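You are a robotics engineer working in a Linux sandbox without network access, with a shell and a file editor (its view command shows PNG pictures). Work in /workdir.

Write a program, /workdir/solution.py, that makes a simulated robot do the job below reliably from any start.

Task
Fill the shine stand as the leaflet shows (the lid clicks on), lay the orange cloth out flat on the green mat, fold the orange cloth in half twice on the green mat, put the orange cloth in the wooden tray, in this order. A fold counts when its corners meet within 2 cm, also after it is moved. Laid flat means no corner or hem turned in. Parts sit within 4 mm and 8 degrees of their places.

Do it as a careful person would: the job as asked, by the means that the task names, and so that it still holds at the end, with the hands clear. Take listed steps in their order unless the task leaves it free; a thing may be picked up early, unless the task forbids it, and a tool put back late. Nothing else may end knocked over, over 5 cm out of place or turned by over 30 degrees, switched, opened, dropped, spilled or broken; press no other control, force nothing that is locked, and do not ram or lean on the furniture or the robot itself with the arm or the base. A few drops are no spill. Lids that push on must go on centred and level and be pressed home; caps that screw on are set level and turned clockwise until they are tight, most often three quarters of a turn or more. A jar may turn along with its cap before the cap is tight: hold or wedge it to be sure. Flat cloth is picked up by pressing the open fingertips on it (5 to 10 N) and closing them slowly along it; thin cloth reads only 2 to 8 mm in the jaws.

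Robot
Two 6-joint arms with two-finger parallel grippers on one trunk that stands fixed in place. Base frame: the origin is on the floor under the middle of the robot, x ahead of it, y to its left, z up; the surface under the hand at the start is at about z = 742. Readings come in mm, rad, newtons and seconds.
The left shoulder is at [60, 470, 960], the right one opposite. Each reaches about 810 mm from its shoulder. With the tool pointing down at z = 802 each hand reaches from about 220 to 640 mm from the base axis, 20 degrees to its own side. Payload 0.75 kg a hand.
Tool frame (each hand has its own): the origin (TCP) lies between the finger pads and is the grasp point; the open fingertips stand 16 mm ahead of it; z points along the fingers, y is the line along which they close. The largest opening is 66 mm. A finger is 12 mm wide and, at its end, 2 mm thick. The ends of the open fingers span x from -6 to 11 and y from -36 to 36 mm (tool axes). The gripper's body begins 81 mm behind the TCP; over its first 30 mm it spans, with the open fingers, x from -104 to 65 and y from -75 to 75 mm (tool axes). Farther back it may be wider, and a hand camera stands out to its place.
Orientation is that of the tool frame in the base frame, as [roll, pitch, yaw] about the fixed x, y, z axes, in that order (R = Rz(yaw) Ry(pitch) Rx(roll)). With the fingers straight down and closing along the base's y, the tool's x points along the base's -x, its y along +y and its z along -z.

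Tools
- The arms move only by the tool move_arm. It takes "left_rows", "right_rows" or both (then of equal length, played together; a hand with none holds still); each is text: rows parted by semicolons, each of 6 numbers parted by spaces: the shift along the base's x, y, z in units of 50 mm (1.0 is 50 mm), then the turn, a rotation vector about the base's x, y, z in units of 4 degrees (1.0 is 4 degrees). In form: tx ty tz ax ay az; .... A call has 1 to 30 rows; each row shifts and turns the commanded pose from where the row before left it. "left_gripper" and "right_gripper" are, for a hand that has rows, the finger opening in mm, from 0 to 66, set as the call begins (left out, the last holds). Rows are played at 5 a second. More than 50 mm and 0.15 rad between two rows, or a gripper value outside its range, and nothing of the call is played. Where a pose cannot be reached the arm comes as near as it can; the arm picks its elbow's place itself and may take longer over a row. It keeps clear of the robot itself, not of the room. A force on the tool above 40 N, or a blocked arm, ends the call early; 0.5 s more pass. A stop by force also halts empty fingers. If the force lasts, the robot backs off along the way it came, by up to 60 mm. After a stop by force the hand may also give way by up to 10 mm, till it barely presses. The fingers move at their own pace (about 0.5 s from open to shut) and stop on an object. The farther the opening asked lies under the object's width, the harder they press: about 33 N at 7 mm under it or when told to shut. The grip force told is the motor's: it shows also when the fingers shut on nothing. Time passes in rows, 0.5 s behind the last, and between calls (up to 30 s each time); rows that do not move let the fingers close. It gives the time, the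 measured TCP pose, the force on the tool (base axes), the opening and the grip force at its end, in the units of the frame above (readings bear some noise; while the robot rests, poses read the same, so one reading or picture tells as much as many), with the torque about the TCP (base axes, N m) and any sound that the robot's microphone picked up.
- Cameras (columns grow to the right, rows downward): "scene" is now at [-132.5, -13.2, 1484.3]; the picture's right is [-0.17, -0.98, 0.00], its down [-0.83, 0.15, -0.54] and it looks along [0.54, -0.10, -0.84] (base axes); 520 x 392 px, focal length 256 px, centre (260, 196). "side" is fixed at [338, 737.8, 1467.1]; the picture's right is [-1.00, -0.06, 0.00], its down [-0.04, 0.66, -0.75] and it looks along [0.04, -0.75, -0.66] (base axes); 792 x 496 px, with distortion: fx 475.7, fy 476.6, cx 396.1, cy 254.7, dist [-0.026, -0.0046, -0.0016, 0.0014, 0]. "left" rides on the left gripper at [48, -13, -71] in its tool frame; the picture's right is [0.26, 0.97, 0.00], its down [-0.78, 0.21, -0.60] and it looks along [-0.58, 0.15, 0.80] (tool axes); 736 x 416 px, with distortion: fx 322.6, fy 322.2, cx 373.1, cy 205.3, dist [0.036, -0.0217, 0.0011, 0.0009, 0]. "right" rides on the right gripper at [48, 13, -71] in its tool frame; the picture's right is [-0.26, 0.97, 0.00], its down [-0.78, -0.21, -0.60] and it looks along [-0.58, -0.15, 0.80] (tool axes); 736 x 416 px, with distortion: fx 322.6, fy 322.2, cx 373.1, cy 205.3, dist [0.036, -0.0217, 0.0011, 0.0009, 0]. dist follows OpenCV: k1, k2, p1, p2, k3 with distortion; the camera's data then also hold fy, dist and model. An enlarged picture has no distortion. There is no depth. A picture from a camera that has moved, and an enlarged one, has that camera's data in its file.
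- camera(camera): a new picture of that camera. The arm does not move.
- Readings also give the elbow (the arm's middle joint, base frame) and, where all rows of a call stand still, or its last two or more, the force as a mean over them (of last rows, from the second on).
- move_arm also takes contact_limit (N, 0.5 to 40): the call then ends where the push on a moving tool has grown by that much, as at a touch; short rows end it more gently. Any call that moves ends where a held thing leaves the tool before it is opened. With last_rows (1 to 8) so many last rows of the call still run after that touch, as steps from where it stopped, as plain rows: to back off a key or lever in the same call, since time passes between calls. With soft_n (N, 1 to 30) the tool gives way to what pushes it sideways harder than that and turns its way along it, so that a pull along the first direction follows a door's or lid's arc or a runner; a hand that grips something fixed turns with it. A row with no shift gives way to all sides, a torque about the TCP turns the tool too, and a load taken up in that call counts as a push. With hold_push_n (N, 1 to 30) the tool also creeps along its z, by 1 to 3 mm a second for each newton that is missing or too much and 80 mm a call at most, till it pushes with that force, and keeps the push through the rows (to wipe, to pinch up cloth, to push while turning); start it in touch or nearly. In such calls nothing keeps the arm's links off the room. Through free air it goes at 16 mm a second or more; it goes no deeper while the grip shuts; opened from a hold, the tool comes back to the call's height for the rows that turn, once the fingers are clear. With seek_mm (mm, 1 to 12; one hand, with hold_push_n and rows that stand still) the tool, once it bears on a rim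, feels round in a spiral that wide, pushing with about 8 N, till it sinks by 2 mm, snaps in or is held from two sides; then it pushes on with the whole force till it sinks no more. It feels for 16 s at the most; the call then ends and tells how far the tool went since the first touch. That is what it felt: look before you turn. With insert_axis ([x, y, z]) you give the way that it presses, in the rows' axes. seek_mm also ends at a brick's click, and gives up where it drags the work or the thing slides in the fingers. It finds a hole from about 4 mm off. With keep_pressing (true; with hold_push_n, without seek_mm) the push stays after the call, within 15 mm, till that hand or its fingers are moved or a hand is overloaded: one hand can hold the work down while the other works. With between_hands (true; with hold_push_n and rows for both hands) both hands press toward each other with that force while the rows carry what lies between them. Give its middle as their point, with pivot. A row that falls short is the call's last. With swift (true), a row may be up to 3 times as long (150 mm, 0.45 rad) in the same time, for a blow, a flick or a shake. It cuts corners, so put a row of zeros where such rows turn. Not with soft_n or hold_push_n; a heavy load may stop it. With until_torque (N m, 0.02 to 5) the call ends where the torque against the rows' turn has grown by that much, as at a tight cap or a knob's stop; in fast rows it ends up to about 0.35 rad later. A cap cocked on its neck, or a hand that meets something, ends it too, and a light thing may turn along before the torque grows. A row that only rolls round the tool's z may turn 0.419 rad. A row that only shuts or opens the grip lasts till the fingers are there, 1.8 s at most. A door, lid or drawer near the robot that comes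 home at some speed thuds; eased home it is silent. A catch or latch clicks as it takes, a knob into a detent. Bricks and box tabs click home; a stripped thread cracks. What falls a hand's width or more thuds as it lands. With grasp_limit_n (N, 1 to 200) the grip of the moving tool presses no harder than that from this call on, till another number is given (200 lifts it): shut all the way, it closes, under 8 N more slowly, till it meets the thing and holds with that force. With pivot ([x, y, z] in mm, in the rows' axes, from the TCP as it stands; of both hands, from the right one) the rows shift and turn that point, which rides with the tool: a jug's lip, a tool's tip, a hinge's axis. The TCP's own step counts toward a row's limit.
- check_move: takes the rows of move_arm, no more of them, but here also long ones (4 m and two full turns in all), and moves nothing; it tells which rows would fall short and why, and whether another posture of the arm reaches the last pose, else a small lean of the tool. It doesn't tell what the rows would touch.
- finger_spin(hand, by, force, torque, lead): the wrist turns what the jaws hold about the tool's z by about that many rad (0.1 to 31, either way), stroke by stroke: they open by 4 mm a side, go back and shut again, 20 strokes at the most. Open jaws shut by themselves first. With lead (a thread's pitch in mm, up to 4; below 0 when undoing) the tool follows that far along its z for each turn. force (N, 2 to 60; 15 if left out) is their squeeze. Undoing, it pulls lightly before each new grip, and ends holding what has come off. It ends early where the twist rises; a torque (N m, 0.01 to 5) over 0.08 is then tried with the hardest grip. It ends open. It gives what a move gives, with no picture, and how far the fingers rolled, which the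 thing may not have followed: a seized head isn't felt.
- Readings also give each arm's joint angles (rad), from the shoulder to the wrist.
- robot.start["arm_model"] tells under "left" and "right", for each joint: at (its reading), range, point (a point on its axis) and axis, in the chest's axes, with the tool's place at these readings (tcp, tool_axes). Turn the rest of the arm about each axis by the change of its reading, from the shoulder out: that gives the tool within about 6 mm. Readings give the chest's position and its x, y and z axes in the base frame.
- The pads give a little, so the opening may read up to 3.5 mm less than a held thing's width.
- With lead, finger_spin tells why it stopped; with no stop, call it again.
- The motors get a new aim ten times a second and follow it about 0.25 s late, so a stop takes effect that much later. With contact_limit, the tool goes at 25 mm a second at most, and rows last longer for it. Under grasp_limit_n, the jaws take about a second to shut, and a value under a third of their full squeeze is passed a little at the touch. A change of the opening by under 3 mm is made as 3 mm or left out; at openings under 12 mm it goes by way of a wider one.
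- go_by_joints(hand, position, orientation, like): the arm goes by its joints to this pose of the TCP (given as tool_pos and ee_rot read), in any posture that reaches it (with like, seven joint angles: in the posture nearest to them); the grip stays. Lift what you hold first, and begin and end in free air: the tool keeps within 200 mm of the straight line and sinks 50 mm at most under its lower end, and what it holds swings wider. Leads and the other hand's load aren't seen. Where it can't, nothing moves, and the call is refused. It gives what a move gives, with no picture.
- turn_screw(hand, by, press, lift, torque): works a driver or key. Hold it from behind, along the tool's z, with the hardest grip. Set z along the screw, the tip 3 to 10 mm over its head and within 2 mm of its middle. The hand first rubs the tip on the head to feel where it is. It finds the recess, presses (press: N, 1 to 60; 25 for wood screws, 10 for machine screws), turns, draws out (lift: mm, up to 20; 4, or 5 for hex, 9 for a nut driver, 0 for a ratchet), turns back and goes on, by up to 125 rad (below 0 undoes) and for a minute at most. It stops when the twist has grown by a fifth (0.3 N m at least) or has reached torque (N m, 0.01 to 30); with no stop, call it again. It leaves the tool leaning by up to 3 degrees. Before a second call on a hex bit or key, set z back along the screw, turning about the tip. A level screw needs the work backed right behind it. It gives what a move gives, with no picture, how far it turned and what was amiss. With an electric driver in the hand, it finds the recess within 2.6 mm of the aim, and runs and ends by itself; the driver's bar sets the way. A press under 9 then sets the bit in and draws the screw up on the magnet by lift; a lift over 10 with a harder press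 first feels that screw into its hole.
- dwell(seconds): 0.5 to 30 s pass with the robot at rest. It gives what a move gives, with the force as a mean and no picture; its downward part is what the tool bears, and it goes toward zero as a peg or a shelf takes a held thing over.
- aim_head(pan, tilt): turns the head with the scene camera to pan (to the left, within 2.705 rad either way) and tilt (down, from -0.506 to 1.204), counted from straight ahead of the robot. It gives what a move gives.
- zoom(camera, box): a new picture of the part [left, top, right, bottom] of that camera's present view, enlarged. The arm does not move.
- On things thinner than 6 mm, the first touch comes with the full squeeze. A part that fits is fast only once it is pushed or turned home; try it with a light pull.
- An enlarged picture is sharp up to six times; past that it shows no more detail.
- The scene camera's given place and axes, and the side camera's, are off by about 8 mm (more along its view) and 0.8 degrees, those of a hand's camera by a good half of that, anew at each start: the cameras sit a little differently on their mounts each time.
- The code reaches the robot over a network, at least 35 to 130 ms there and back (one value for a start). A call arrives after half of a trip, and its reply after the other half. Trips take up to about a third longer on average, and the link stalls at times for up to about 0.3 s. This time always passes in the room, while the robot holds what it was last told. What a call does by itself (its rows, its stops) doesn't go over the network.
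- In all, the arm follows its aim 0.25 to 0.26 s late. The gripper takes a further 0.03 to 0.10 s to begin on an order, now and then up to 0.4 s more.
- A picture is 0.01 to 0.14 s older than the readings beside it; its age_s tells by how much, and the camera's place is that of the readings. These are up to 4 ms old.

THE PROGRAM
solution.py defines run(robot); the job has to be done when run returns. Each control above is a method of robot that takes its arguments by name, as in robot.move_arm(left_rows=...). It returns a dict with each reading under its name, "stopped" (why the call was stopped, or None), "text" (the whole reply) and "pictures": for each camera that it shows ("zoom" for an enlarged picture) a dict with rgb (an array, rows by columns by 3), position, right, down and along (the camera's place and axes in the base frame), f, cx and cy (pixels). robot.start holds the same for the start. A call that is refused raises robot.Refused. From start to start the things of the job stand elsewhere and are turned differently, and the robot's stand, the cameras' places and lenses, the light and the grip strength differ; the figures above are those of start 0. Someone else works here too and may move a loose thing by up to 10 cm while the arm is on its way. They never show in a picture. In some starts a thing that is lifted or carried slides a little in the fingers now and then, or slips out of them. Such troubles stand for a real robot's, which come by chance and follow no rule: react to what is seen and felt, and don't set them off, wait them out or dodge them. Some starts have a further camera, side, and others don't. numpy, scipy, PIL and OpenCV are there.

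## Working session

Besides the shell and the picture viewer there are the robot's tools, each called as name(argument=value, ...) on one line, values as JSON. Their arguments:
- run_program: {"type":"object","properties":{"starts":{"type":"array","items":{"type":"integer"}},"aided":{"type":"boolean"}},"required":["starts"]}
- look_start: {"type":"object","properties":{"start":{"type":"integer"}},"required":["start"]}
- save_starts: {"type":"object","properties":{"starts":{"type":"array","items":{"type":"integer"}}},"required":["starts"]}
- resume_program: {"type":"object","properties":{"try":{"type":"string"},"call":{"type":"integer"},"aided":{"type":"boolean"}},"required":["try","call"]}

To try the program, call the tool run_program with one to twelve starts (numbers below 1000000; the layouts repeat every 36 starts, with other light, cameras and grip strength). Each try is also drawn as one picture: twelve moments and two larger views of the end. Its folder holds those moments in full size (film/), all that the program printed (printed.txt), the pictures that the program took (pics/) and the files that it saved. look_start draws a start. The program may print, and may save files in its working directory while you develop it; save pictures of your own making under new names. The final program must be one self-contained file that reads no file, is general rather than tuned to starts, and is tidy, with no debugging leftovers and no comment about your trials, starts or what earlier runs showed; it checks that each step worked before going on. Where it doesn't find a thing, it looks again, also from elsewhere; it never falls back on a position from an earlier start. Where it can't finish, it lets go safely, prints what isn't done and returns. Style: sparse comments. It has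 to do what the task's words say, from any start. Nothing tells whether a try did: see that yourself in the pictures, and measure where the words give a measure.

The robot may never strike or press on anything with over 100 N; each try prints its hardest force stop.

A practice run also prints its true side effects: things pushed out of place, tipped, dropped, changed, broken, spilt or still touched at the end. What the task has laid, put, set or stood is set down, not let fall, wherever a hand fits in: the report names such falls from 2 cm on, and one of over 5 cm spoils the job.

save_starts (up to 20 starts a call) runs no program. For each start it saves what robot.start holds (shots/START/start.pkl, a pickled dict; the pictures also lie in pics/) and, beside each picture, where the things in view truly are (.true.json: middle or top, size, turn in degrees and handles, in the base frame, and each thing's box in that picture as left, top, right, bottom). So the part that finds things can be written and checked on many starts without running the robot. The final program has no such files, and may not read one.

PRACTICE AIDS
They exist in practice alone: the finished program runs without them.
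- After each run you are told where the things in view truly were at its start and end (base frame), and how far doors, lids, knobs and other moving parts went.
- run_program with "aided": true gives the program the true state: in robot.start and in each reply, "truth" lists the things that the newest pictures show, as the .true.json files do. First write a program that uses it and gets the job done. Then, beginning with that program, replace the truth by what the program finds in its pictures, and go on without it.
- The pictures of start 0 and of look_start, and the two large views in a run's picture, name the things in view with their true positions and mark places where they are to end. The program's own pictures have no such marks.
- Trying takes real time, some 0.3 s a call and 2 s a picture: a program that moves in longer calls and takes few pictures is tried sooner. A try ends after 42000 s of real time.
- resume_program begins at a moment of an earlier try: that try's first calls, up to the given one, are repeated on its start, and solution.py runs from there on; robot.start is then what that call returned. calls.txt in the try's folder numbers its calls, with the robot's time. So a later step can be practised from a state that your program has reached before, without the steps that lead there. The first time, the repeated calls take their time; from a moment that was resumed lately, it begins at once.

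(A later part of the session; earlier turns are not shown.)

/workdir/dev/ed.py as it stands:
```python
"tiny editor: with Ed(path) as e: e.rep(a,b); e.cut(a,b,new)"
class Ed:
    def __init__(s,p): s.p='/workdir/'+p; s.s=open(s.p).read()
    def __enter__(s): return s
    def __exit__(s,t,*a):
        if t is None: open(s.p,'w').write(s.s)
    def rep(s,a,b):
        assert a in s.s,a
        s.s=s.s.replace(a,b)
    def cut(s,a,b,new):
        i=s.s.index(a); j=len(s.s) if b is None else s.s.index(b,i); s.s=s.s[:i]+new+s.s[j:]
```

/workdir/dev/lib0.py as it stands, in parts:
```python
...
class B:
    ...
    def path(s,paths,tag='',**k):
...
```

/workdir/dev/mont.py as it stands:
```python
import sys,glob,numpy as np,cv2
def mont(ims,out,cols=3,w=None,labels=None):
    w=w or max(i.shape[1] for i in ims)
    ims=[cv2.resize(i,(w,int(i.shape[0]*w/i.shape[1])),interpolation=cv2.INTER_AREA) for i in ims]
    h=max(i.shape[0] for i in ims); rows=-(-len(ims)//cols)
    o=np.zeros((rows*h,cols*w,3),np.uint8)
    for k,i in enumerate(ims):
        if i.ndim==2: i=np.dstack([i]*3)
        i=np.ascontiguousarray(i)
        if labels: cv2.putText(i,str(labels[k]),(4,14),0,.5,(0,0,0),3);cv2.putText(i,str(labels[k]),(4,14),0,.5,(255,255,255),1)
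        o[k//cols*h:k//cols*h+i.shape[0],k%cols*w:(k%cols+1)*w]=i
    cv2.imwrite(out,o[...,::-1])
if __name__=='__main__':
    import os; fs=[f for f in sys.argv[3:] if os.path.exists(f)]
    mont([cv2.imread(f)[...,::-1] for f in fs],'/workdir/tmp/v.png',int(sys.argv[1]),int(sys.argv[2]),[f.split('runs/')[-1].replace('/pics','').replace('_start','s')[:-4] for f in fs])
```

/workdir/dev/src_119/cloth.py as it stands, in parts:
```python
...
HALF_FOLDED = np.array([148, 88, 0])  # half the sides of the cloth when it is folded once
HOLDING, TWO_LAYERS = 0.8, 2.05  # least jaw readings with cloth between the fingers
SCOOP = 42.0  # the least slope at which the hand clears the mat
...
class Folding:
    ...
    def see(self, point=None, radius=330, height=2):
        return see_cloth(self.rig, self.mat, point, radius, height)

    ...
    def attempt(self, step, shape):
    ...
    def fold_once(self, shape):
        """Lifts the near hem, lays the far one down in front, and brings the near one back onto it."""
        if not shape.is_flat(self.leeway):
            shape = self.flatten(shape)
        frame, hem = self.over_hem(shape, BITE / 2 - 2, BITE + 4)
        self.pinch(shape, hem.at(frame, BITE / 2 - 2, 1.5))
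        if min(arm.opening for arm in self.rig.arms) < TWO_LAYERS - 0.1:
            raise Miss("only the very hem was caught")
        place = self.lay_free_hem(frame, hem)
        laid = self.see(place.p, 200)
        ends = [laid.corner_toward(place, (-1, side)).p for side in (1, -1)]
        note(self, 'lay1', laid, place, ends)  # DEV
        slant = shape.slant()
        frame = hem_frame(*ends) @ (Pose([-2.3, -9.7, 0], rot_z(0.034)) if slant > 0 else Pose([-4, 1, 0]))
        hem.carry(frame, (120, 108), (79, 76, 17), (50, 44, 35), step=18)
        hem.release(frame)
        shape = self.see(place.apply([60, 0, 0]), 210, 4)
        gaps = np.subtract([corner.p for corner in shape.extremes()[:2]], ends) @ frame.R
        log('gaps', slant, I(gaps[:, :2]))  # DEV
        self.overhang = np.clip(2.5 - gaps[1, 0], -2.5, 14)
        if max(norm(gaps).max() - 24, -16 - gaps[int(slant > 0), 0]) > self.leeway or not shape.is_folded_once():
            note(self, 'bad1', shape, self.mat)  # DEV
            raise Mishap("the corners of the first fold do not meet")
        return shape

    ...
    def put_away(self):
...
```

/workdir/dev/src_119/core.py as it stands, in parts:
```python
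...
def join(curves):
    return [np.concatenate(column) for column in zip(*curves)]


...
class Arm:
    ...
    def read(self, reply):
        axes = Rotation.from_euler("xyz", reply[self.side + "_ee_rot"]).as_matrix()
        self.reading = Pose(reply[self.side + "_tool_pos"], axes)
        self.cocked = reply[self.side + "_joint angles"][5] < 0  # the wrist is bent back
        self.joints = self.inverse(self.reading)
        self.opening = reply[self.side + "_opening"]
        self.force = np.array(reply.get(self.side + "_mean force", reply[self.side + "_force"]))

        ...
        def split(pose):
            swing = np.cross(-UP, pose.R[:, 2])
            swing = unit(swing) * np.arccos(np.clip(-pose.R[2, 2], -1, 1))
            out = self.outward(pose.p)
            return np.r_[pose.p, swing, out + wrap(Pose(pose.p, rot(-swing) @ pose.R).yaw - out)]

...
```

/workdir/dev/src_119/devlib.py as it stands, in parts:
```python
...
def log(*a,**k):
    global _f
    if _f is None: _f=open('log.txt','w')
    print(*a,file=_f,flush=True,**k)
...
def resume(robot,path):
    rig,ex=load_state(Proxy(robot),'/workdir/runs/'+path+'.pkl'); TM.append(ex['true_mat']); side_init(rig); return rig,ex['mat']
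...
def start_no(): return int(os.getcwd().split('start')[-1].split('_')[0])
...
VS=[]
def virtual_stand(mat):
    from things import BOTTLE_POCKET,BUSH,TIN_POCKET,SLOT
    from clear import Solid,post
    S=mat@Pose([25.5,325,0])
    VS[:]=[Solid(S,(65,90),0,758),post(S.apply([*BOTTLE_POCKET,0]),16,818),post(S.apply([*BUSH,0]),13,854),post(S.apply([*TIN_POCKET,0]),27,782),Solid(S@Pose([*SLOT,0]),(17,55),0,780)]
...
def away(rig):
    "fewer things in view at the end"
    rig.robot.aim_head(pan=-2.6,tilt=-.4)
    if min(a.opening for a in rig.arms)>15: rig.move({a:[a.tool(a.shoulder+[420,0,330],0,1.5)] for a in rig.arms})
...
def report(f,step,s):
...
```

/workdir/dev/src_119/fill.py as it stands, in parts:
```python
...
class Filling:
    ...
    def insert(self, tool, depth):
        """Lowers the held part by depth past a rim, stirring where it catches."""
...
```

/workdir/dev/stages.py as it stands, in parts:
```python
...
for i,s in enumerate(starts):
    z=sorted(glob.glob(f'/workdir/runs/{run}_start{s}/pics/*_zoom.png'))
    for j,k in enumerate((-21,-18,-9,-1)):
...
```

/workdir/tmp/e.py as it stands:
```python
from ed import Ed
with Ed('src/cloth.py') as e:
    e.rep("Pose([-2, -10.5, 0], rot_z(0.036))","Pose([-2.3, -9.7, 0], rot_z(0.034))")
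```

View /workdir/tmp/v.png

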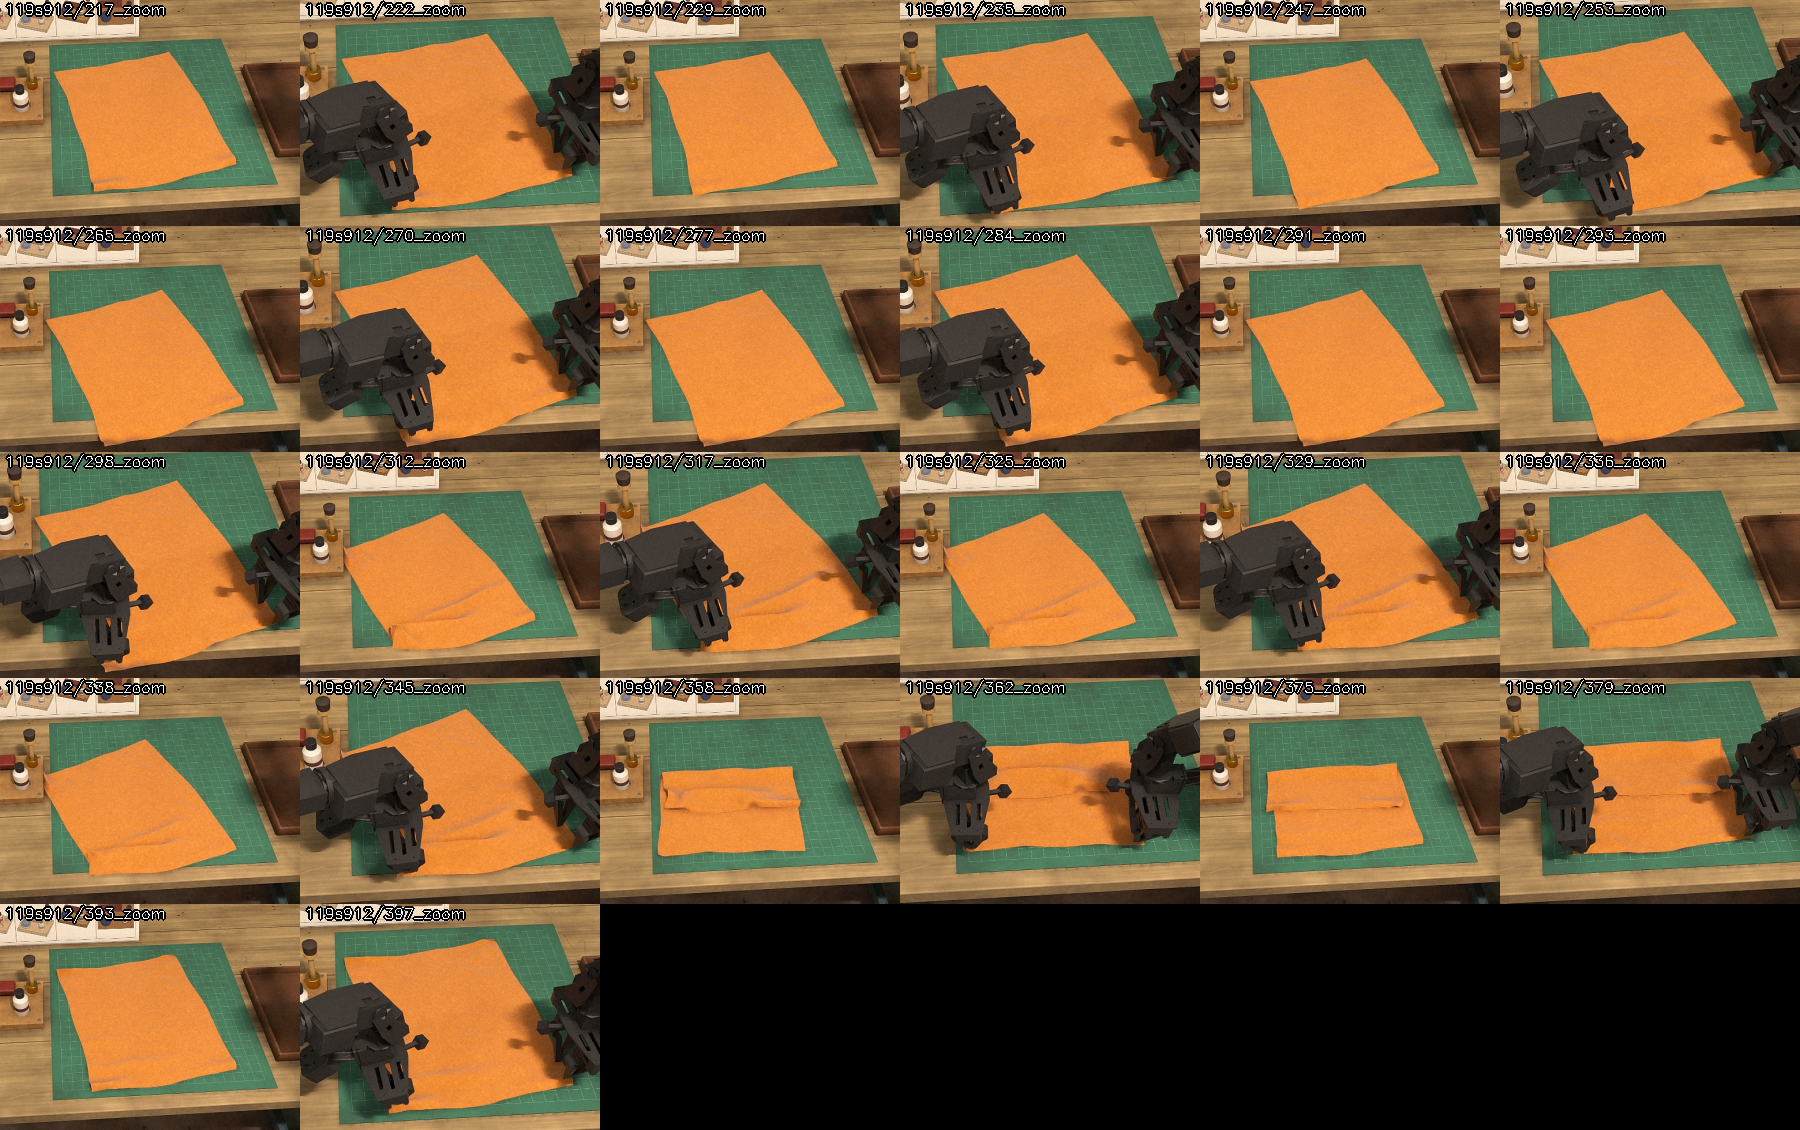

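```bash
cd /workdir && grep -l "very hem" runs/*/printed.txt | tr '\n' ' '; echo; python3 - <<'E'
import glob,re,collections
C=collections.Counter(); 
for d in sum([sorted(glob.glob('/workdir/runs/%s_*'%r)) for r in '094 095 096 100 101 102 103 104 118'.split()],[]):
    L=open(d+'/log.txt').read().split('\n')
    for i,l in enumerate(L):
        if l.startswith('NOTE lay1'):
            lift=[x for x in L[:i] if x.startswith('lift')][-1]; o=tuple(re.findall(r' o([\d.]+)',lift)); C[o]+=1
            if min(map(float,o))<2.1: print(d[14:],lift,[x for x in L[i:] if x.startswith(('RESULT f1','SAY'))][:1])
        if 'very hem' in l: print('ALARM',d[14:],[x for x in L[:i] if x.startswith('lift')][-1])
print(sorted(C.items()))
E
sed -n '/^def hands_at/,$p;/^def hand_at/,/^def hands_at/p' src/pair.py | head -60
```

```text
runs/102_start464/printed.txt runs/119_start912/printed.txt runs/119_start923/printed.txt 
094_start254 lift 193 l 1.8 1.0 -1.7 F-2 0 -3 o2.0 r 2.8 0.1 1.1 F-1 1 -3 o2.7 ['RESULT f1 xy 9 3d 9 [[5, -5, 2], [3, -7, 1]]']
096_start0 lift 48 l 3.4 0.4 0.7 F0 0 -2 o2.3 r 2.1 -0.8 0.3 F0 0 -2 o2.0 ['RESULT f1 xy 12 3d 12 [[4, -9, 2], [-7, -9, 3]]']
096_start3 lift 44 l -2.9 -1.8 0.3 F-1 0 -3 o2.4 r 3.1 0.7 2.1 F0 1 -3 o1.5 ['SAY fold_once the corners of the first fold do not meet']
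100_start212 lift 187 l -0.8 0.9 1.9 F0 -1 -2 o2.0 r 1.7 1.8 4.5 F-1 0 -3 o2.0 ['SAY fold_once the corners of the first fold do not meet']
100_start212 lift 336 l 3.1 0.2 1.4 F0 -1 -3 o2.0 r 2.6 0.3 2.9 F0 1 -3 o2.0 ['RESULT f1 xy 23 3d 23 [[22, 1, -1], [-9, -10, 14]]']
100_start32 lift 295 l 0.6 -0.4 1.7 F0 -1 -3 o2.0 r 1.8 1.3 2.2 F0 -1 -3 o2.0 ['RESULT f1 xy 9 3d 9 [[5, -5, 2], [-4, -8, 0]]']
101_start624 lift 197 l -0.4 0.4 -0.8 F1 -1 -4 o2.0 r 1.2 1.5 1.3 F-1 0 -4 o2.0 ['RESULT f1 xy 9 3d 9 [[7, -3, 2], [-6, -4, 0]]']
ALARM 102_start464 lift 192 l -3.3 -2.6 3.2 F0 -1 -3 o1.9 r -0.6 2.2 -0.3 F0 -1 -4 o2.2
104_start733 lift 64 l -2.2 1.0 -4.1 F1 -1 -2 o2.4 r 1.8 2.8 1.7 F1 -1 -3 o2.0 ['RESULT f1 xy 12 3d 12 [[6, -6, 2], [7, -9, 2]]']
[(('2.0', '2.0'), 4), (('2.0', '2.7'), 1), (('2.1', '2.1'), 8), (('2.1', '2.2'), 1), (('2.1', '2.3'), 3), (('2.2', '2.2'), 29), (('2.2', '2.3'), 1), (('2.2', '2.4'), 1), (('2.2', '2.8'), 1), (('2.3', '2.0'), 1), (('2.3', '2.1'), 3), (('2.3', '2.3'), 22), (('2.3', '2.6'), 1), (('2.4', '1.5'), 1), (('2.4', '2.0'), 1), (('2.4', '2.2'), 1), (('2.4', '2.4'), 14), (('2.4', '2.9'), 1), (('2.5', '2.2'), 1), (('2.5', '2.5'), 3), (('2.6', '2.3'), 1), (('2.7', '2.3'), 2)]
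def hand_at(arm, frame, spot, side, roll=0.0, tilt=0.0):
    tip = frame.apply(spot)
    costs, rolls = lean_costs(arm, tip, frame, side, tilt, roll)
    return finger_pose(frame, tip, side, TILTS[costs.argmin()], rolls[costs.argmin()])


def hands_at(arms, frame, spots, roll=0.0, sides=(1, -1), tilts=(0, 0)):
def hands_at(arms, frame, spots, roll=0.0, sides=(1, -1), tilts=(0, 0)):
    """Poses for the hands on the frame's +y and -y side, leaning no more than reach and room ask."""
    tips = frame.apply(spots)
    height = tips[:, 2].min() - MAT_Z
    (first, rolls_a), (second, rolls_b) = (lean_costs(arm, tip, frame, side, tilt, roll)
                                           for arm, tip, side, tilt in zip(arms, tips, sides, tilts))
    a, b = np.meshgrid(TILTS, TILTS, indexing="ij")
    room = norm(tips[0] - tips[1]) * np.cos((a + b) / 2) + np.where(a > b, 90, 220) * (a - b) - 146
    room -= 45 * (sides[0] == sides[1])
    grazing = np.maximum(np.maximum(a, -b) - 0.55 - height / 150, 0)
    i, j = np.unravel_index((first[:, None] + second + 0.02 * np.maximum(-room, 0) + 50 * grazing).argmin(), a.shape)
    return {arms[0]: finger_pose(frame, tips[0], sides[0], TILTS[i], rolls_a[i]),
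            arms[1]: finger_pose(frame, tips[1], sides[1], TILTS[j], rolls_b[j])}
```

```bash
cd /workdir && sed -n '/^class Rig/,$p' src/core.py; sed -n '205,250p' runs/119_start912/calls.txt | tr '\n' ';'
```

```text
class Rig:
    """The robot, in a frame in which the mat lies level."""

    def __init__(self, robot):
        self.robot = robot
        self.left, self.right = self.arms = [Arm(side, robot.start) for side in ("left", "right")]
        self.head, self.obstacles = None, []
        self.reply = robot.start
        self.snaps = 0

    def take(self, reply):
        self.reply = reply
        self.snaps += any(line.startswith("heard") and ("snap" in line or "click" in line)
                          for line in reply["text"].splitlines())
        for arm in self.arms:
            arm.read(reply)
        return reply

    def play(self, paths, grip=None, push=None, free=True, **options):
        """Plays equally long lists of poses; each hand's push (N) goes over to push on the way."""
        count = len(next(iter(paths.values())))
        pushes = {arm: np.linspace(arm.push, np.zeros(3) if push is None else push, count + 1)[1:] for arm in paths}
        for first in range(0, count, 30):
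            call = dict(options)
            for arm, poses in paths.items():
                rows = map(arm.row, poses[first:first + 30], pushes[arm][first:first + 30])
                call[arm.side + "_rows"] = ";".join(rows)
                if grip is not None:
                    call[arm.side + "_gripper"] = float(grip[arm] if isinstance(grip, dict) else grip)
            reply = self.take(self.robot.move_arm(**call))
            if reply["stopped"] or "out of reach" in reply["text"]:
                for arm in paths:
                    self.jump(arm, arm.pose.shifted(2 * UP), arm.cocked)
                return False
        if free and push is None:
            for arm in paths:
                arm.learn()
        return True

    def move(self, routes, step=40.0, rows=1, rest=0, **options):
        """Moves each hand through its list of poses in straight lines, step mm a row."""
        paths = {arm: [arm.aim] for arm in routes}
        for goals in zip(*routes.values()):
            legs = [(arm, paths[arm][-1], goal) for arm, goal in zip(routes, goals)]
            count = max(len(arm.line(a, b, max(rows, int(np.ceil(norm(b.p - a.p) / step))))) for arm, a, b in legs)
            for arm, a, b in legs:
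                paths[arm] += arm.line(a, b, count)
        return self.play({arm: path[1:] + path[-1:] * rest for arm, path in paths.items()}, **options)

    def settle(self, goals, tolerance=1.0, tries=4):
        """Corrects the hands in free air until they are at their goals."""
        for _ in range(tries):
            off = [arm for arm, goal in goals.items()
                   if norm(arm.pose.twist_to(goal) * [1, 1, 0.5, 50, 50, 20]) > tolerance]
            if not off:
                break
            for arm in off:
                arm.aim_anew()
            self.move({arm: [goals[arm]] for arm in off}, step=10, rest=1)

    def jump(self, arm, pose, cocked=False):
        """An absolute move, after which the commanded pose is known."""
        arm.cocked = cocked
        q = arm.joints_for(pose) + arm.lead.mean(0)
        command = arm.forward(q)
        try:
            done = not self.take(self.robot.go_by_joints(
                hand=arm.side, position=command.p.tolist(), like=np.insert(q, 2, 0).tolist(),
                orientation=Rotation.from_matrix(command.R).as_euler("xyz").tolist()))["stopped"]
        except self.robot.Refused:
            done = False
            arm.read(self.reply)
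        arm.restart(command if done else arm.reading)
        return done

    def jump_near(self, arm, pose, cocked=False):
        shifts = [0, 0, 0], [0, -30, 40], [30, -60, 80], [-40, 0, 100]
        return any(self.jump(arm, pose.shifted(shift), cocked) for shift in shifts)

    def park(self, *arms):
        for arm in arms or self.arms:
            if arm.cocked or abs(arm.joints[3] + arm.joints[5]) > 2.8:
                self.jump_near(arm, arm.home)
        self.move({arm: [arm.home] for arm in arms or self.arms})

    def head_view(self, point, radius):
        """An enlarged picture from the head that reaches radius mm to each side of point."""
        size = self.head.size
        half = np.minimum(radius * self.head.scale(point) * size / size[0], size / 2)
        centre = np.clip(self.head.project(point), half, size - half)
        box = [float(v) for v in np.r_[centre - half, centre + half]]
        return View(self.robot.zoom(camera="scene", box=box)["pictures"]["zoom"]).placed(self.head.pose)
205 309.4 s move_arm;206 310.6 s move_arm;207 312.0 s move_arm;208 312.8 s move_arm;209 314.1 s move_arm;210 316.7 s move_arm;211 319.4 s move_arm;212 322.2 s go_by_joints;213 325.2 s move_arm;214 325.3 s zoom;215 329.6 s move_arm;216 330.6 s move_arm;217 331.6 s move_arm;218 332.5 s move_arm;219 333.5 s move_arm;220 333.6 s zoom;221 335.0 s move_arm;222 336.0 s move_arm;223 337.2 s move_arm;224 338.4 s move_arm;225 339.2 s move_arm;226 340.5 s move_arm;227 343.1 s move_arm;228 345.7 s move_arm;229 348.6 s go_by_joints;230 351.6 s move_arm;231 351.7 s zoom;232 356.1 s move_arm;233 357.1 s move_arm;234 358.2 s move_arm;235 358.3 s zoom;236 359.7 s move_arm;237 360.7 s move_arm;238 361.8 s move_arm;239 363.8 s move_arm;240 366.7 s go_by_joints;241 369.5 s move_arm;242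 369.6 s zoom;243 374.0 s move_arm;244 375.0 s move_arm;245 375.9 s move_arm;246 376.9 s move_arm;247 377.9 s move_arm;248 378.0 s zoom;249 379.2 s move_arm;250 380.2 s move_arm;
```

```bash
cd /workdir && cat > dev/ad4.py <<'E'
import glob,re,sys
R=[]
for d in sum([sorted(glob.glob('/workdir/runs/%s_*'%r)) for r in sys.argv[1:]],[]):
    out=[]; F=''
    for l in open(d+'/log.txt'):
        if l.startswith('lift'): out.append('/'.join(re.findall(r' o([\d.]+)',l)))
        elif l.startswith('shut') and len(re.findall(r' o([\d.]+)',l))==1: out.append('s'+re.findall(r' o([\d.]+)',l)[0])
        elif l.startswith('TR held'): out.append('H'+l.split()[-1])
        elif l.startswith('SAY'): out.append('!'+l.split(None,2)[2].strip()[-14:].replace(' ','_'))
    R.append((out,d[14:]))
for o,d in sorted(R)[:int(__import__('os').environ.get('N',40))]: print(d.ljust(13),*o)
print()
for o,d in sorted(R)[int(__import__('os').environ.get('N',40)):]:
    if any('!' in x for x in o): print(d.ljust(13),*o)
E
N=26 python3 dev/ad4.py 094 095 096 100 101 102 103 104 118; grep -n "opening" src/core.py
```

```text
101_start444 
102_start696 
100_start212  2.0/2.4 2.0/2.0 !ld_do_not_meet 2.0/2.7 !s_not_lie_flat 2.4/2.7 2.0/3.1 2.0/2.0 !s_not_lie_flat 2.0/2.0 2.0/2.0 s2.0 H2.4 s3.1
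104_start733  2.0/2.4 2.4/2.0 s2.0 H2.4 s3.4
100_start192  2.1/2.1 2.1/2.1 s2.1 H2.5 s3.1
102_start493  2.1/2.1 2.7/2.3 s2.1 H2.3 s2.9
100_start48   2.1/2.3 2.1/2.1 !ld_do_not_meet 2.9/2.3 !s_not_lie_flat 2.1/2.5 !_the_left_hand !_the_left_hand !_the_left_hand
095_start48   2.1/2.3 2.1/2.1 s2.1 H2.3 s3.4
101_start552  2.1/2.3 2.3/2.1 s2.1 H2.3 s3.1
100_start68   2.1/2.3 2.3/2.1 s2.1 H2.6 s3.1
096_start15   2.1/2.5 2.1/2.1 s2.1 H2.3 s3.4
101_start588  2.2/2.2 !s_not_lie_flat 2.2/2.2 !s_not_lie_flat 2.2/2.2 2.2/2.6 2.2/2.2 2.2/2.2 s2.2 H2.6 s3.2
095_start300  2.2/2.2 !s_not_lie_flat 2.2/2.2 2.2/2.3 s2.1 H2.3 s3.8
094_start288  2.2/2.2 2.2/2.2 s2.0 H2.4 s3.2
104_start728  2.2/2.2 2.2/2.2 s2.1 H2.4 s3.2
101_start356  2.2/2.2 2.2/2.2 s2.2 H2.2 s3.1
095_start296  2.2/2.2 2.2/2.2 s2.2 H2.2 s3.3
095_start336  2.2/2.2 2.2/2.2 s2.2 H2.2 s3.3
100_start12   2.2/2.2 2.2/2.2 s2.2 H2.2 s3.4
104_start721  2.2/2.2 2.2/2.2 s2.2 H2.2 s3.4
095_start41   2.2/2.2 2.2/2.2 s2.2 H2.2 s5.2
118_start900  2.2/2.2 2.2/2.2 s2.2 H2.4 s3.2
104_start745  2.2/2.2 2.2/2.2 s2.2 H2.5 s2.9
102_start536  2.2/2.2 2.2/2.2 s2.2 H2.5 s3.1
095_start44   2.2/2.2 2.2/2.2 s2.2 H2.5 s3.2
101_start392  2.2/2.2 2.2/2.2 s2.2 H2.5 s3.2

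102_start464  2.2/2.4 1.9/2.2 !hem_was_caught !s_not_lie_flat 1.9/2.2 2.2/2.2 s2.2 H2.4 s3.4
100_start176  2.3/2.3 2.1/2.3 !ld_do_not_meet 2.9/2.3 !s_not_lie_flat 3.0/2.1 3.8/2.3 !layers_came_up 1.9/2.1 2.1/0.0 !e_pinch_missed 2.7/0.0 !e_pinch_missed 2.5/0.0 !e_pinch_missed 2.3/0.0 !e_pinch_missed 2.7/0.0 !e_pinch_missed 2.7/0.0 !e_pinch_missed 3.0/0.0 !e_pinch_missed 3.0/1.5 !s_not_lie_flat 3.2/2.9 4.8/2.7 !layers_came_up 4.4/2.7 !layers_came_up 4.6/2.5 !layers_came_up 3.6/2.9 2.9/3.6 !layers_came_up 9.3/8.2 !layers_came_up 6.7/4.8 !s_not_lie_flat
100_start156  2.3/2.3 2.1/2.3 s2.1 H2.5 !_was_cut_short s3.2
104_start788  2.3/2.3 2.3/2.3 s2.1 H2.3 !h_did_not_turn s3.0
100_start32   2.4/2.0 2.0/2.0 s2.0 H2.4 !h_did_not_turn s3.4
096_start3    2.4/2.4 2.4/1.5 !ld_do_not_meet 2.4/8.4 !layers_came_up 2.4/9.0 !layers_came_up 2.4/10.2 !layers_came_up 2.4/9.3 !layers_came_up !_was_cut_short !_was_cut_short 2.7/2.4 2.7/2.4 2.4/2.4 2.4/2.4 s2.4 H2.7 s3.6
094_start368  2.4/2.4 2.4/2.4 !_was_cut_short 3.4/2.4 !layers_came_up 3.1/3.1 !s_not_lie_flat 3.4/4.1 2.7/2.7 2.0/2.4 2.4/2.4 s3.1 H2.0 H2.4 s3.4
100_start140  2.4/2.4 2.4/2.4 s2.1 H2.4 !h_did_not_turn s3.1
285:        self.opening = reply[self.side + "_opening"]
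```

```bash
cd /workdir && paste <(grep zoom runs/119_start912/calls.txt | awk '{print $1}') <(ls runs/119_start912/pics/*zoom.png | sed 's/.*\///; s/_zoom.png//') | sed -n '19,60p' | awk '{printf "%s=%s ", $1, $2}'; cat > tmp/stub_read.py <<'E'
def run(robot):
    s=robot.start; print(s['t'],s['left_opening'],s['right_opening'],s['left_grasp_force'],s['right_grasp_force'],s['left_tool_pos'],s['right_tool_pos'])
    for t in s.get('truth',[]):
        if 'cloth' in t['name']: print(t['own_corners'])
E
cp tmp/stub_read.py solution.py
```

```text
168=195 169=197 174=202 187=217 191=222 198=229 203=235 214=247 220=253 231=265 235=270 242=277 248=284 255=291 257=293 261=298 274=312 279=317 286=325 290=329 297=336 299=338 305=345 317=358 321=362 333=375 337=379 350=393 354=397 361=405 365=409 373=417 380=425 385=430 391=436 397=443 409=455 416=463 423=470 429=476 435=483 439=487 
```

resume_program(try="119_start912", call=207, aided=true)

```text
start 912: the program ran to its end; ended at 312 s after 0 calls; force stops 0; side effects: sh cloth is still touched; picture: runs/120_start912/film.png
truly, at the start (base frame, mm): small wax tin middle [349.0, 92.0, 754.0], turned -71.0 degrees; white lotion bottle middle [372.0, 274.0, 775.0], turned 178.0 degrees; red shine brush middle [445.0, 120.0, 755.0], turned -109.0 degrees; dauber middle [455.0, 230.0, 797.0], turned -90.0 degrees; blue tin lid middle [451.0, 293.0, 745.0], turned 69.0 degrees; orange cloth middle [505.0, -187.0, 753.0], its own corners [[593.0, -87.0, 744.0], [657.0, -232.0, 743.0], [455.0, -328.0, 743.0], [330.0, -96.0, 743.0]], 52% lying open; green mat top [545.0, -200.0, 742.0], turned -90.0 degrees; wooden tray top [515.0, -550.0, 745.0], turned -90.0 degrees; steel shank middle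 [405.0, 350.0, 762.0], turned 0.0 degrees; cork filler middle [510.0, 350.0, 762.0], turned 0.0 degrees; pale heel lift middle [405.0, 441.0, 763.0], turned -90.0 degrees; dark heel lift middle [510.0, 441.0, 763.0], turned -90.0 degrees
truly, at the end (base frame, mm): small wax tin middle [545.0, 176.0, 762.0], turned -60.0 degrees; white lotion bottle middle [545.0, 81.0, 783.0], turned 134.0 degrees; red shine brush middle [605.0, 151.0, 763.0], turned 90.0 degrees; dauber middle [606.0, 58.0, 801.0], turned -76.0 degrees; blue tin lid middle [545.0, 176.0, 774.0], turned 144.0 degrees; orange cloth middle [493.0, -171.0, 748.0], its own corners [[633.0, 20.0, 744.0], [694.0, -265.0, 745.0], [387.0, -346.0, 777.0], [324.0, -67.0, 770.0]], 93% lying open; green mat top [545.0, -200.0, 742.0], turned -90.0 degrees; wooden tray middle [515.0, -550.0, 753.0], turned -90.0 degrees; steel shank middle [405.0, 350.0, 762.0], turned 0.0 degrees
312.0 1.9 2.2 30.7 30.8 [338.7, -64.5, 791.1] [385.1, -335.6, 793.8]
[[633.0, 20.0, 744.0], [694.0, -265.0, 745.0], [387.0, -346.0, 777.0], [324.0, -67.0, 770.0]]
```

```bash
cd /workdir && cp dev/solution_119.py solution.py && F=$(ls runs/119_start912/pics/*zoom.png | awk -F/ '{n=$NF+0; if(n>=405 && n<=545) print}'); python3 dev/mont.py 7 260 $F; grep -E "state|lift|SAY" runs/102_start464/log.txt | head -20; cat dev/res_stow.py
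```

```text
state filled at call 156
lift 164 l 3.5 0.3 7.0 F2 -3 -3 o2.2 r -0.7 3.9 2.3 F-1 0 -3 o2.4
state flat0 at call 173
state flat at call 184
lift 192 l -3.3 -2.6 3.2 F0 -1 -3 o1.9 r -0.6 2.2 -0.3 F0 -1 -4 o2.2
SAY fold_once only the very hem was caught
SAY fold_once the cloth does not lie flat
lift 233 l -0.2 -2.6 3.6 F-1 0 -2 o1.9 r 1.2 2.6 0.7 F-1 0 -4 o2.2
state flat0 at call 242
state flat at call 254
lift 264 l 1.8 -1.7 -0.5 F0 0 -2 o2.2 r -0.3 -0.9 0.7 F-2 0 -2 o2.2
state fold1 at call 275
state turn at call 286
state fold2 at call 349
state pat at call 359
state face at call 372
import sys; sys.path.insert(0,'/workdir/src')
from cloth import *
def run(robot):
    try:
        rig,mat=resume(robot,'066_start%d/fold2'%start_no()); virtual_stand(mat); f=Folding(rig,mat); s=f.see(None,330,6)
        s=again(f,f.face_tray,s); note(f,'face',s,mat); log('RESULT face',spread(true_corners(f),2)); checkpoint(rig,mat,'face')
        again(f,f.stow,s)
    except Trouble as e: log('TROUBLE',e)
    away(rig)
```

View /workdir/tmp/v.png

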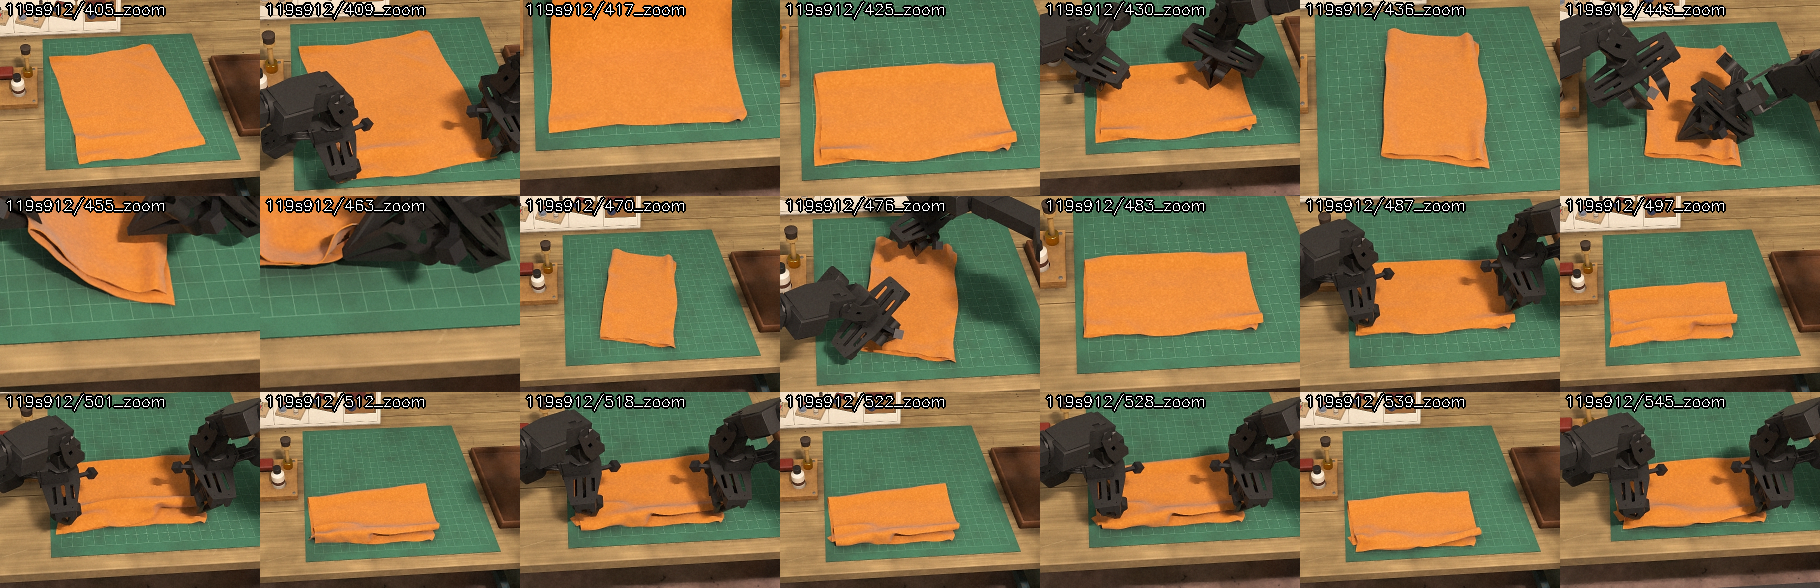

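```bash
cd /workdir && cat > solution.py <<'E'
import sys; sys.path.insert(0,'/workdir/src')
from cloth import *
import cloth
def run(robot):
    if start_no()==912:
        s=robot.start; print(s['t'],s['left_opening'],s['right_opening'],s['right_tool_pos']); return
    cloth.TWO_LAYERS=1.8
    try:
        rig,mat=resume(robot,'102_start464/flat'); virtual_stand(mat); rig.obstacles=VS; f=Folding(rig,mat); s=f.see()
        for step in (f.fold_once,f.turn,f.fold_again,f.pat):
            s=f.attempt(step,s); report(f,step.__name__,s)
        f.put_away()
    except Trouble as e: log('TROUBLE',e)
    away(rig)
E
```

```text
(no output)
```

resume_program(try="119_start912", call=416, aided=true)

```text
start 912: the program ran to its end; ended at 675 s after 0 calls; force stops 0; side effects: sh cloth is still touched; picture: runs/121_start912/film.png
truly, at the start (base frame, mm): small wax tin middle [349.0, 92.0, 754.0], turned -71.0 degrees; white lotion bottle middle [372.0, 274.0, 775.0], turned 178.0 degrees; red shine brush middle [445.0, 120.0, 755.0], turned -109.0 degrees; dauber middle [455.0, 230.0, 797.0], turned -90.0 degrees; blue tin lid middle [451.0, 293.0, 745.0], turned 69.0 degrees; orange cloth middle [505.0, -187.0, 753.0], its own corners [[593.0, -87.0, 744.0], [657.0, -232.0, 743.0], [455.0, -328.0, 743.0], [330.0, -96.0, 743.0]], 52% lying open; green mat top [545.0, -200.0, 742.0], turned -90.0 degrees; wooden tray top [515.0, -550.0, 745.0], turned -90.0 degrees; steel shank middle [405.0, 350.0, 762.0], turned 0.0 degrees; cork filler middle [510.0, 350.0, 762.0], turned 0.0 degrees; pale heel lift middle [405.0, 441.0, 763.0], turned -90.0 degrees; dark heel lift middle [510.0, 441.0, 763.0], turned -90.0 degrees
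truly, at the end (base frame, mm): small wax tin middle [545.0, 176.0, 762.0], turned -60.0 degrees; white lotion bottle middle [545.0, 81.0, 783.0], turned 134.0 degrees; red shine brush middle [605.0, 151.0, 763.0], turned 90.0 degrees; dauber middle [606.0, 58.0, 801.0], turned -76.0 degrees; blue tin lid middle [545.0, 176.0, 774.0], turned 144.0 degrees; orange cloth middle [520.0, -175.0, 749.0], its own corners [[410.0, -222.0, 779.0], [630.0, -287.0, 743.0], [648.0, -279.0, 748.0], [396.0, -209.0, 797.0]], 46% lying open; green mat top [545.0, -200.0, 742.0], turned -90.0 degrees; wooden tray top [515.0, -550.0, 745.0], turned -90.0 degrees; wooden tray middle [515.0, -550.0, 753.0], turned -90.0 degrees; steel shank middle [405.0, 350.0, 762.0], turned 0.0 degrees
675.1 2.2 2.2 [377.9, -212.2, 775.5]
```

resume_program(try="102_start464", call=184, aided=true)

```text
start 464: the program ran to its end; ended at 486 s after 148 calls; force stops 0; side effects: none; picture: runs/122_start464/film.png
truly, at the start (base frame, mm): small wax tin middle [475.0, 125.0, 754.0], turned 47.0 degrees; white lotion bottle middle [363.0, 171.0, 775.0], turned 76.0 degrees; red shine brush middle [460.0, 213.0, 755.0], turned 163.0 degrees; dauber middle [505.0, 280.0, 797.0], turned -90.0 degrees; blue tin lid middle [611.0, 325.0, 745.0], turned -119.0 degrees; orange cloth middle [557.0, -133.0, 753.0], its own corners [[646.0, -33.0, 744.0], [709.0, -178.0, 743.0], [503.0, -273.0, 743.0], [382.0, -41.0, 743.0]], 52% lying open; green mat top [595.0, -150.0, 742.0], turned -90.0 degrees; wooden tray top [565.0, -500.0, 745.0], turned -90.0 degrees; dark heel lift middle [455.0, 586.0, 763.0], turned -90.0 degrees; pale heel lift middle [455.0, 491.0, 763.0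], turned -90.0 degrees; pale heel lift middle [560.0, 586.0, 763.0], turned -90.0 degrees; dark heel lift middle [560.0, 491.0, 763.0], turned -90.0 degrees; steel shank middle [455.0, 400.0, 762.0], turned 0.0 degrees; ribbed top piece middle [665.0, 586.0, 763.0], turned -90.0 degrees; leather midsole middle [590.0, 975.0, 762.0], turned 0.0 degrees; cork filler middle [560.0, 400.0, 762.0], turned 0.0 degrees
truly, at the end (base frame, mm): small wax tin middle [594.0, 226.0, 762.0], turned 107.0 degrees; white lotion bottle middle [595.0, 131.0, 783.0], turned 91.0 degrees; red shine brush middle [656.0, 201.0, 768.0], turned 89.0 degrees; dauber middle [656.0, 110.0, 801.0], turned 0.0 degrees; blue tin lid middle [594.0, 226.0, 774.0], turned -89.0 degrees; orange cloth middle [556.0, -496.0, 751.0], its own corners [[647.0, -427.0, 752.0], [629.0, -425.0, 746.0], [642.0, -427.0, 746.0], [640.0, -432.0, 750.0]], 25% lying open; green mat top [595.0, -150.0, 742.0], turned -90.0 degrees; wooden tray top [565.0, -500.0, 745.0], turned -90.0 degrees; steel shank middle [455.0, 400.0, 762.0], turned 0.0 degrees; dark heel lift middle [560.0, 491.0, 763.0], turned -90.0 degrees; cork filler middle [560.0, 400.0, 762.0], turned 0.0 degrees; wooden tray middle [565.0, -500.0, 753.0], turned -90.0 degrees
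```

```bash
cd /workdir && cp dev/solution_119.py solution.py; grep -E "^lift|RESULT|SAY|gaps|TR held" runs/122_start464/log.txt | cut -c1-140; grep -E "placed|lean " runs/102_start464/log.txt runs/103_start464/log.txt | grep -n "" | cut -c1-170 | sed -n '5,9p;15,22p'; sed -n '/^def finger_pose/,/^def hand_at/p' src/pair.py
```

```text
lift 12 l 0.4 -3.0 6.3 F1 -3 -3 o2.2 r 2.1 3.9 -0.2 F-1 -1 -3 o2.2
gaps 1 [[-14,2],[-14,-2]]
RESULT f1 xy 15 3d 18 [[14, -5, 9], [-14, -3, 0]]
TR held [25,24] [[23,-3,23],[20,0,19]] 2.4
RESULT f2 xy 16 3d 16 [[0,1,9],[1,12,1],[0,-3,1],[-9,4,8]]
RESULT pat xy 16 3d 16
RESULT face xy 15 3d 15
RESULT stow xy 18 3d 19 [[52,-277,10],[34,-275,4],[47,-277,4],[45,-282,8]]
5:runs/102_start464/log.txt:lean 0.2
6:runs/102_start464/log.txt:  placed 0.71 [0.9 0.5 3.5] [ 4.7  0.  -1.4] TRUE -0.0 -0.0 5.0 t6
7:runs/102_start464/log.txt:lean 0
8:runs/102_start464/log.txt:  placed 0.8 [-0.2  0.5 -1.1] [-0.3  0.  -0. ] TRUE -1.1 0.0 0.0 t0
9:runs/102_start464/log.txt:lean 0
15:runs/103_start464/log.txt:lean 0.2
16:runs/103_start464/log.txt:  placed 0.82 [ 1.3 -0.3 -1.5] [-1.1 -0.  -1.5] TRUE -0.1 -0.6 0.0 t0
17:runs/103_start464/log.txt:lean 0
18:runs/103_start464/log.txt:  placed 0.88 [-0.9  0.4 -0.2] [-0.1  0.1  0. ] TRUE -1.2 0.5 0.0 t0
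19:runs/103_start464/log.txt:lean 0
20:runs/103_start464/log.txt:  placed 1.0 [ 0.1  0.1 -0.4] [-0.1  0.1 -0. ] TRUE -0.1 -0.3 0.0 t0
def finger_pose(frame, tip, side, tilt, roll):
    """The tool with its fingertips at tip and its bracket turned by side right angles from the frame's x."""
    axes = frame.R @ rot_y(roll) @ rot([-tilt, 0, 0]) @ rot_z(side * np.pi / 2) @ TOOL_DOWN
    return Pose(tip - axes @ FINGERTIP + 6 * abs(axes[2, 0]) * UP, axes)


def hand_at(arm, frame, spot, side, roll=0.0, tilt=0.0):
```

```bash
cd /workdir && python3 - <<'E'
import glob,re,collections
C=collections.Counter()
for f in sorted(glob.glob('/workdir/runs/*/log.txt')):
    L=open(f).read().split('\n')
    for i,l in enumerate(L):
        if l.startswith('TR held'):
            try: o=float(l.split()[-1])
            except: continue
            C[o]+=1
            if o<2.2:
                lifts=[x for x in L[:i] if x.startswith('lift')]
                print(f[14:-8],l[8:],[re.findall(r' o([\d.]+)',x) for x in lifts[-1:]],[x[:34] for x in L[i:] if x.startswith(('RESULT f2','SAY','TROUBLE'))][:1])
print(sorted(C.items()))
E
```

```text
065_start12 [7,-1] [[-25,-14,49],[-23,8,38]] 1.9 [['2.2']] ['RESULT f2 xy 73 3d 73 [[12,-38,1],']
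065_start15 [7,0] [[-24,-25,43],[-23,7,36]] 2.1 [['2.1']] ['RESULT f2 xy 45 3d 46 [[16,-36,14]']
065_start2 [3,-5] [[-15,-30,47],[-19,2,34]] 1.9 [['5.8']] ['RESULT f2 xy 60 3d 62 [[-2,-37,13]']
066_start8 [8,-8] [[-20,-8,38],[0,0,26]] 2.1 [['2.2']] ['RESULT f2 xy 61 3d 61 [[11,-32,2],']
069_start2 [16,38] [[12,-4,36],[-8,0,-7]] 1.9 [['7.6']] ['RESULT f2 xy 191 3d 191 [[-3,-8,2]']
070_start6 [54,39] [[27,-35,17],[11,-2,18]] 1.9 [['8.1']] ['RESULT f2 xy 134 3d 134 [[77,126,9']
071_start6 [17,28] [[14,-3,28],[-17,-10,16]] 1.9 [['2.2']] ['TROUBLE fold_again the corners cou']
071_start6 [23,25] [[23,-1,25],[-10,4,9]] 1.6 [['2.2']] ['TROUBLE fold_again the corners cou']
071_start6 [60,28] [[35,-29,9],[-9,-25,8]] 0.0 [['2.2']] ['TROUBLE fold_again the corners cou']
072_start13 [19,12] [[19,0,13],[14,6,-2]] 1.9 [['2.3']] ['RESULT f2 xy 18 3d 18 [[7,-9,3],[8']
072_start16 [24,13] [[22,-3,9],[15,4,-8]] 1.8 [['2.1']] ['SAY fold_again the corners could n']
072_start16 [29,14] [[29,-2,11],[19,7,-10]] 1.8 [['2.1']] ['SAY fold_again the corners could n']
073_start16 [23,18] [[22,-2,17],[15,7,-6]] 1.8 [['2.1']] ['RESULT f2 xy 24 3d 25 [[-4,0,3],[-']
073_start16 [22,26] [[20,-3,25],[14,1,-5]] 2.1 [['2.1']] ['RESULT f2 xy 24 3d 25 [[-4,0,3],[-']
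074_start8 [53,6] [[39,-19,-6],[24,1,14]] 1.6 [['2.3', '2.2']] ['RESULT f2 xy 49 3d 49 [[41,12,3],[']
074_start8 [59,9] [[42,-20,-4],[24,1,18]] 1.6 [['2.3', '2.2']] ['RESULT f2 xy 49 3d 49 [[41,12,3],[']
076_start0 [8,8] [[4,0,25],[-10,1,30]] 2.0 [['2.3', '2.0']] ['SAY fold_again the corners could n']
076_start0 [-2,-1] [[-20,-11,34],[-23,-11,40]] 0.0 [['2.3', '2.0']] ['SAY fold_again the corners could n']
076_start0 [6,-8] [[-19,-5,38],[-25,-13,48]] 1.6 [['2.3', '2.0']] ['SAY fold_again the corners could n']
080_start85 [23,17] [[21,-3,16],[20,3,9]] 2.1 [['2.1', '2.1']] ['RESULT f2 xy 11 3d 15 [[-2,-3,11],']
084_start183 [33,16] [[31,-4,15],[37,-3,-1]] 2.1 [['2.2', '2.3']] ['RESULT f2 xy 29 3d 30 [[-3,-3,12],']
094_start363 [27,25] [[23,-6,22],[31,-1,-6]] 1.9 [['2.2', '2.2']] ['RESULT f2 xy 21 3d 22 [[5,-3,4],[2']
094_start368 [9,-1] [[-8,2,26],[-11,0,15]] 2.0 [['2.4', '2.4']] ['RESULT f2 xy 36 3d 37 [[-12,-11,11']
104_start781 [26,22] [[23,-5,20],[17,-1,12]] 2.1 [['2.1', '2.1']] ['RESULT f2 xy 10 3d 12 [[-5,-9,10],']
[(0.0, 2), (1.6, 4), (1.8, 3), (1.9, 7), (2.0, 2), (2.1, 6), (2.2, 22), (2.3, 69), (2.4, 77), (2.5, 60), (2.6, 32), (2.7, 9), (2.8, 1), (2.9, 2), (4.199999999999996, 1)]
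```

```bash
cd /workdir && PYTHONPATH=dev python3 - <<'E'
from ed import Ed
with Ed('src/cloth.py') as e:
    e.rep("HOLDING, TWO_LAYERS = 0.8, 2.05  # least jaw readings with cloth between the fingers",
          "HOLDING, PLEAT, TWO_LAYERS = 0.8, 1.7, 2.05  # least jaw readings with cloth between the fingers")
    e.rep("< TWO_LAYERS - 0.1:","< PLEAT:")
E
python3 dev/build.py solution.py && python3 dev/lint.py solution.py && cp solution.py dev/solution_123.py && rm -rf dev/src_123 && cp -r src dev/src_123 && diff dev/solution_119.py solution.py; ls runs/119_start913; cat runs/119_start923/printed.txt
```

```text
undefined set() lines 2313
1763c1763
< HOLDING, TWO_LAYERS = 0.8, 2.05  # least jaw readings with cloth between the fingers
---
> HOLDING, PLEAT, TWO_LAYERS = 0.8, 1.7, 2.05  # least jaw readings with cloth between the fingers
2024c2024
<         if min(arm.opening for arm in self.rig.arms) < TWO_LAYERS - 0.1:
---
>         if min(arm.opening for arm in self.rig.arms) < PLEAT:
calls.txt
film
film.png
pics
printed.txt
solution.py
Trying again: only the very hem was caught
The job is done.
```

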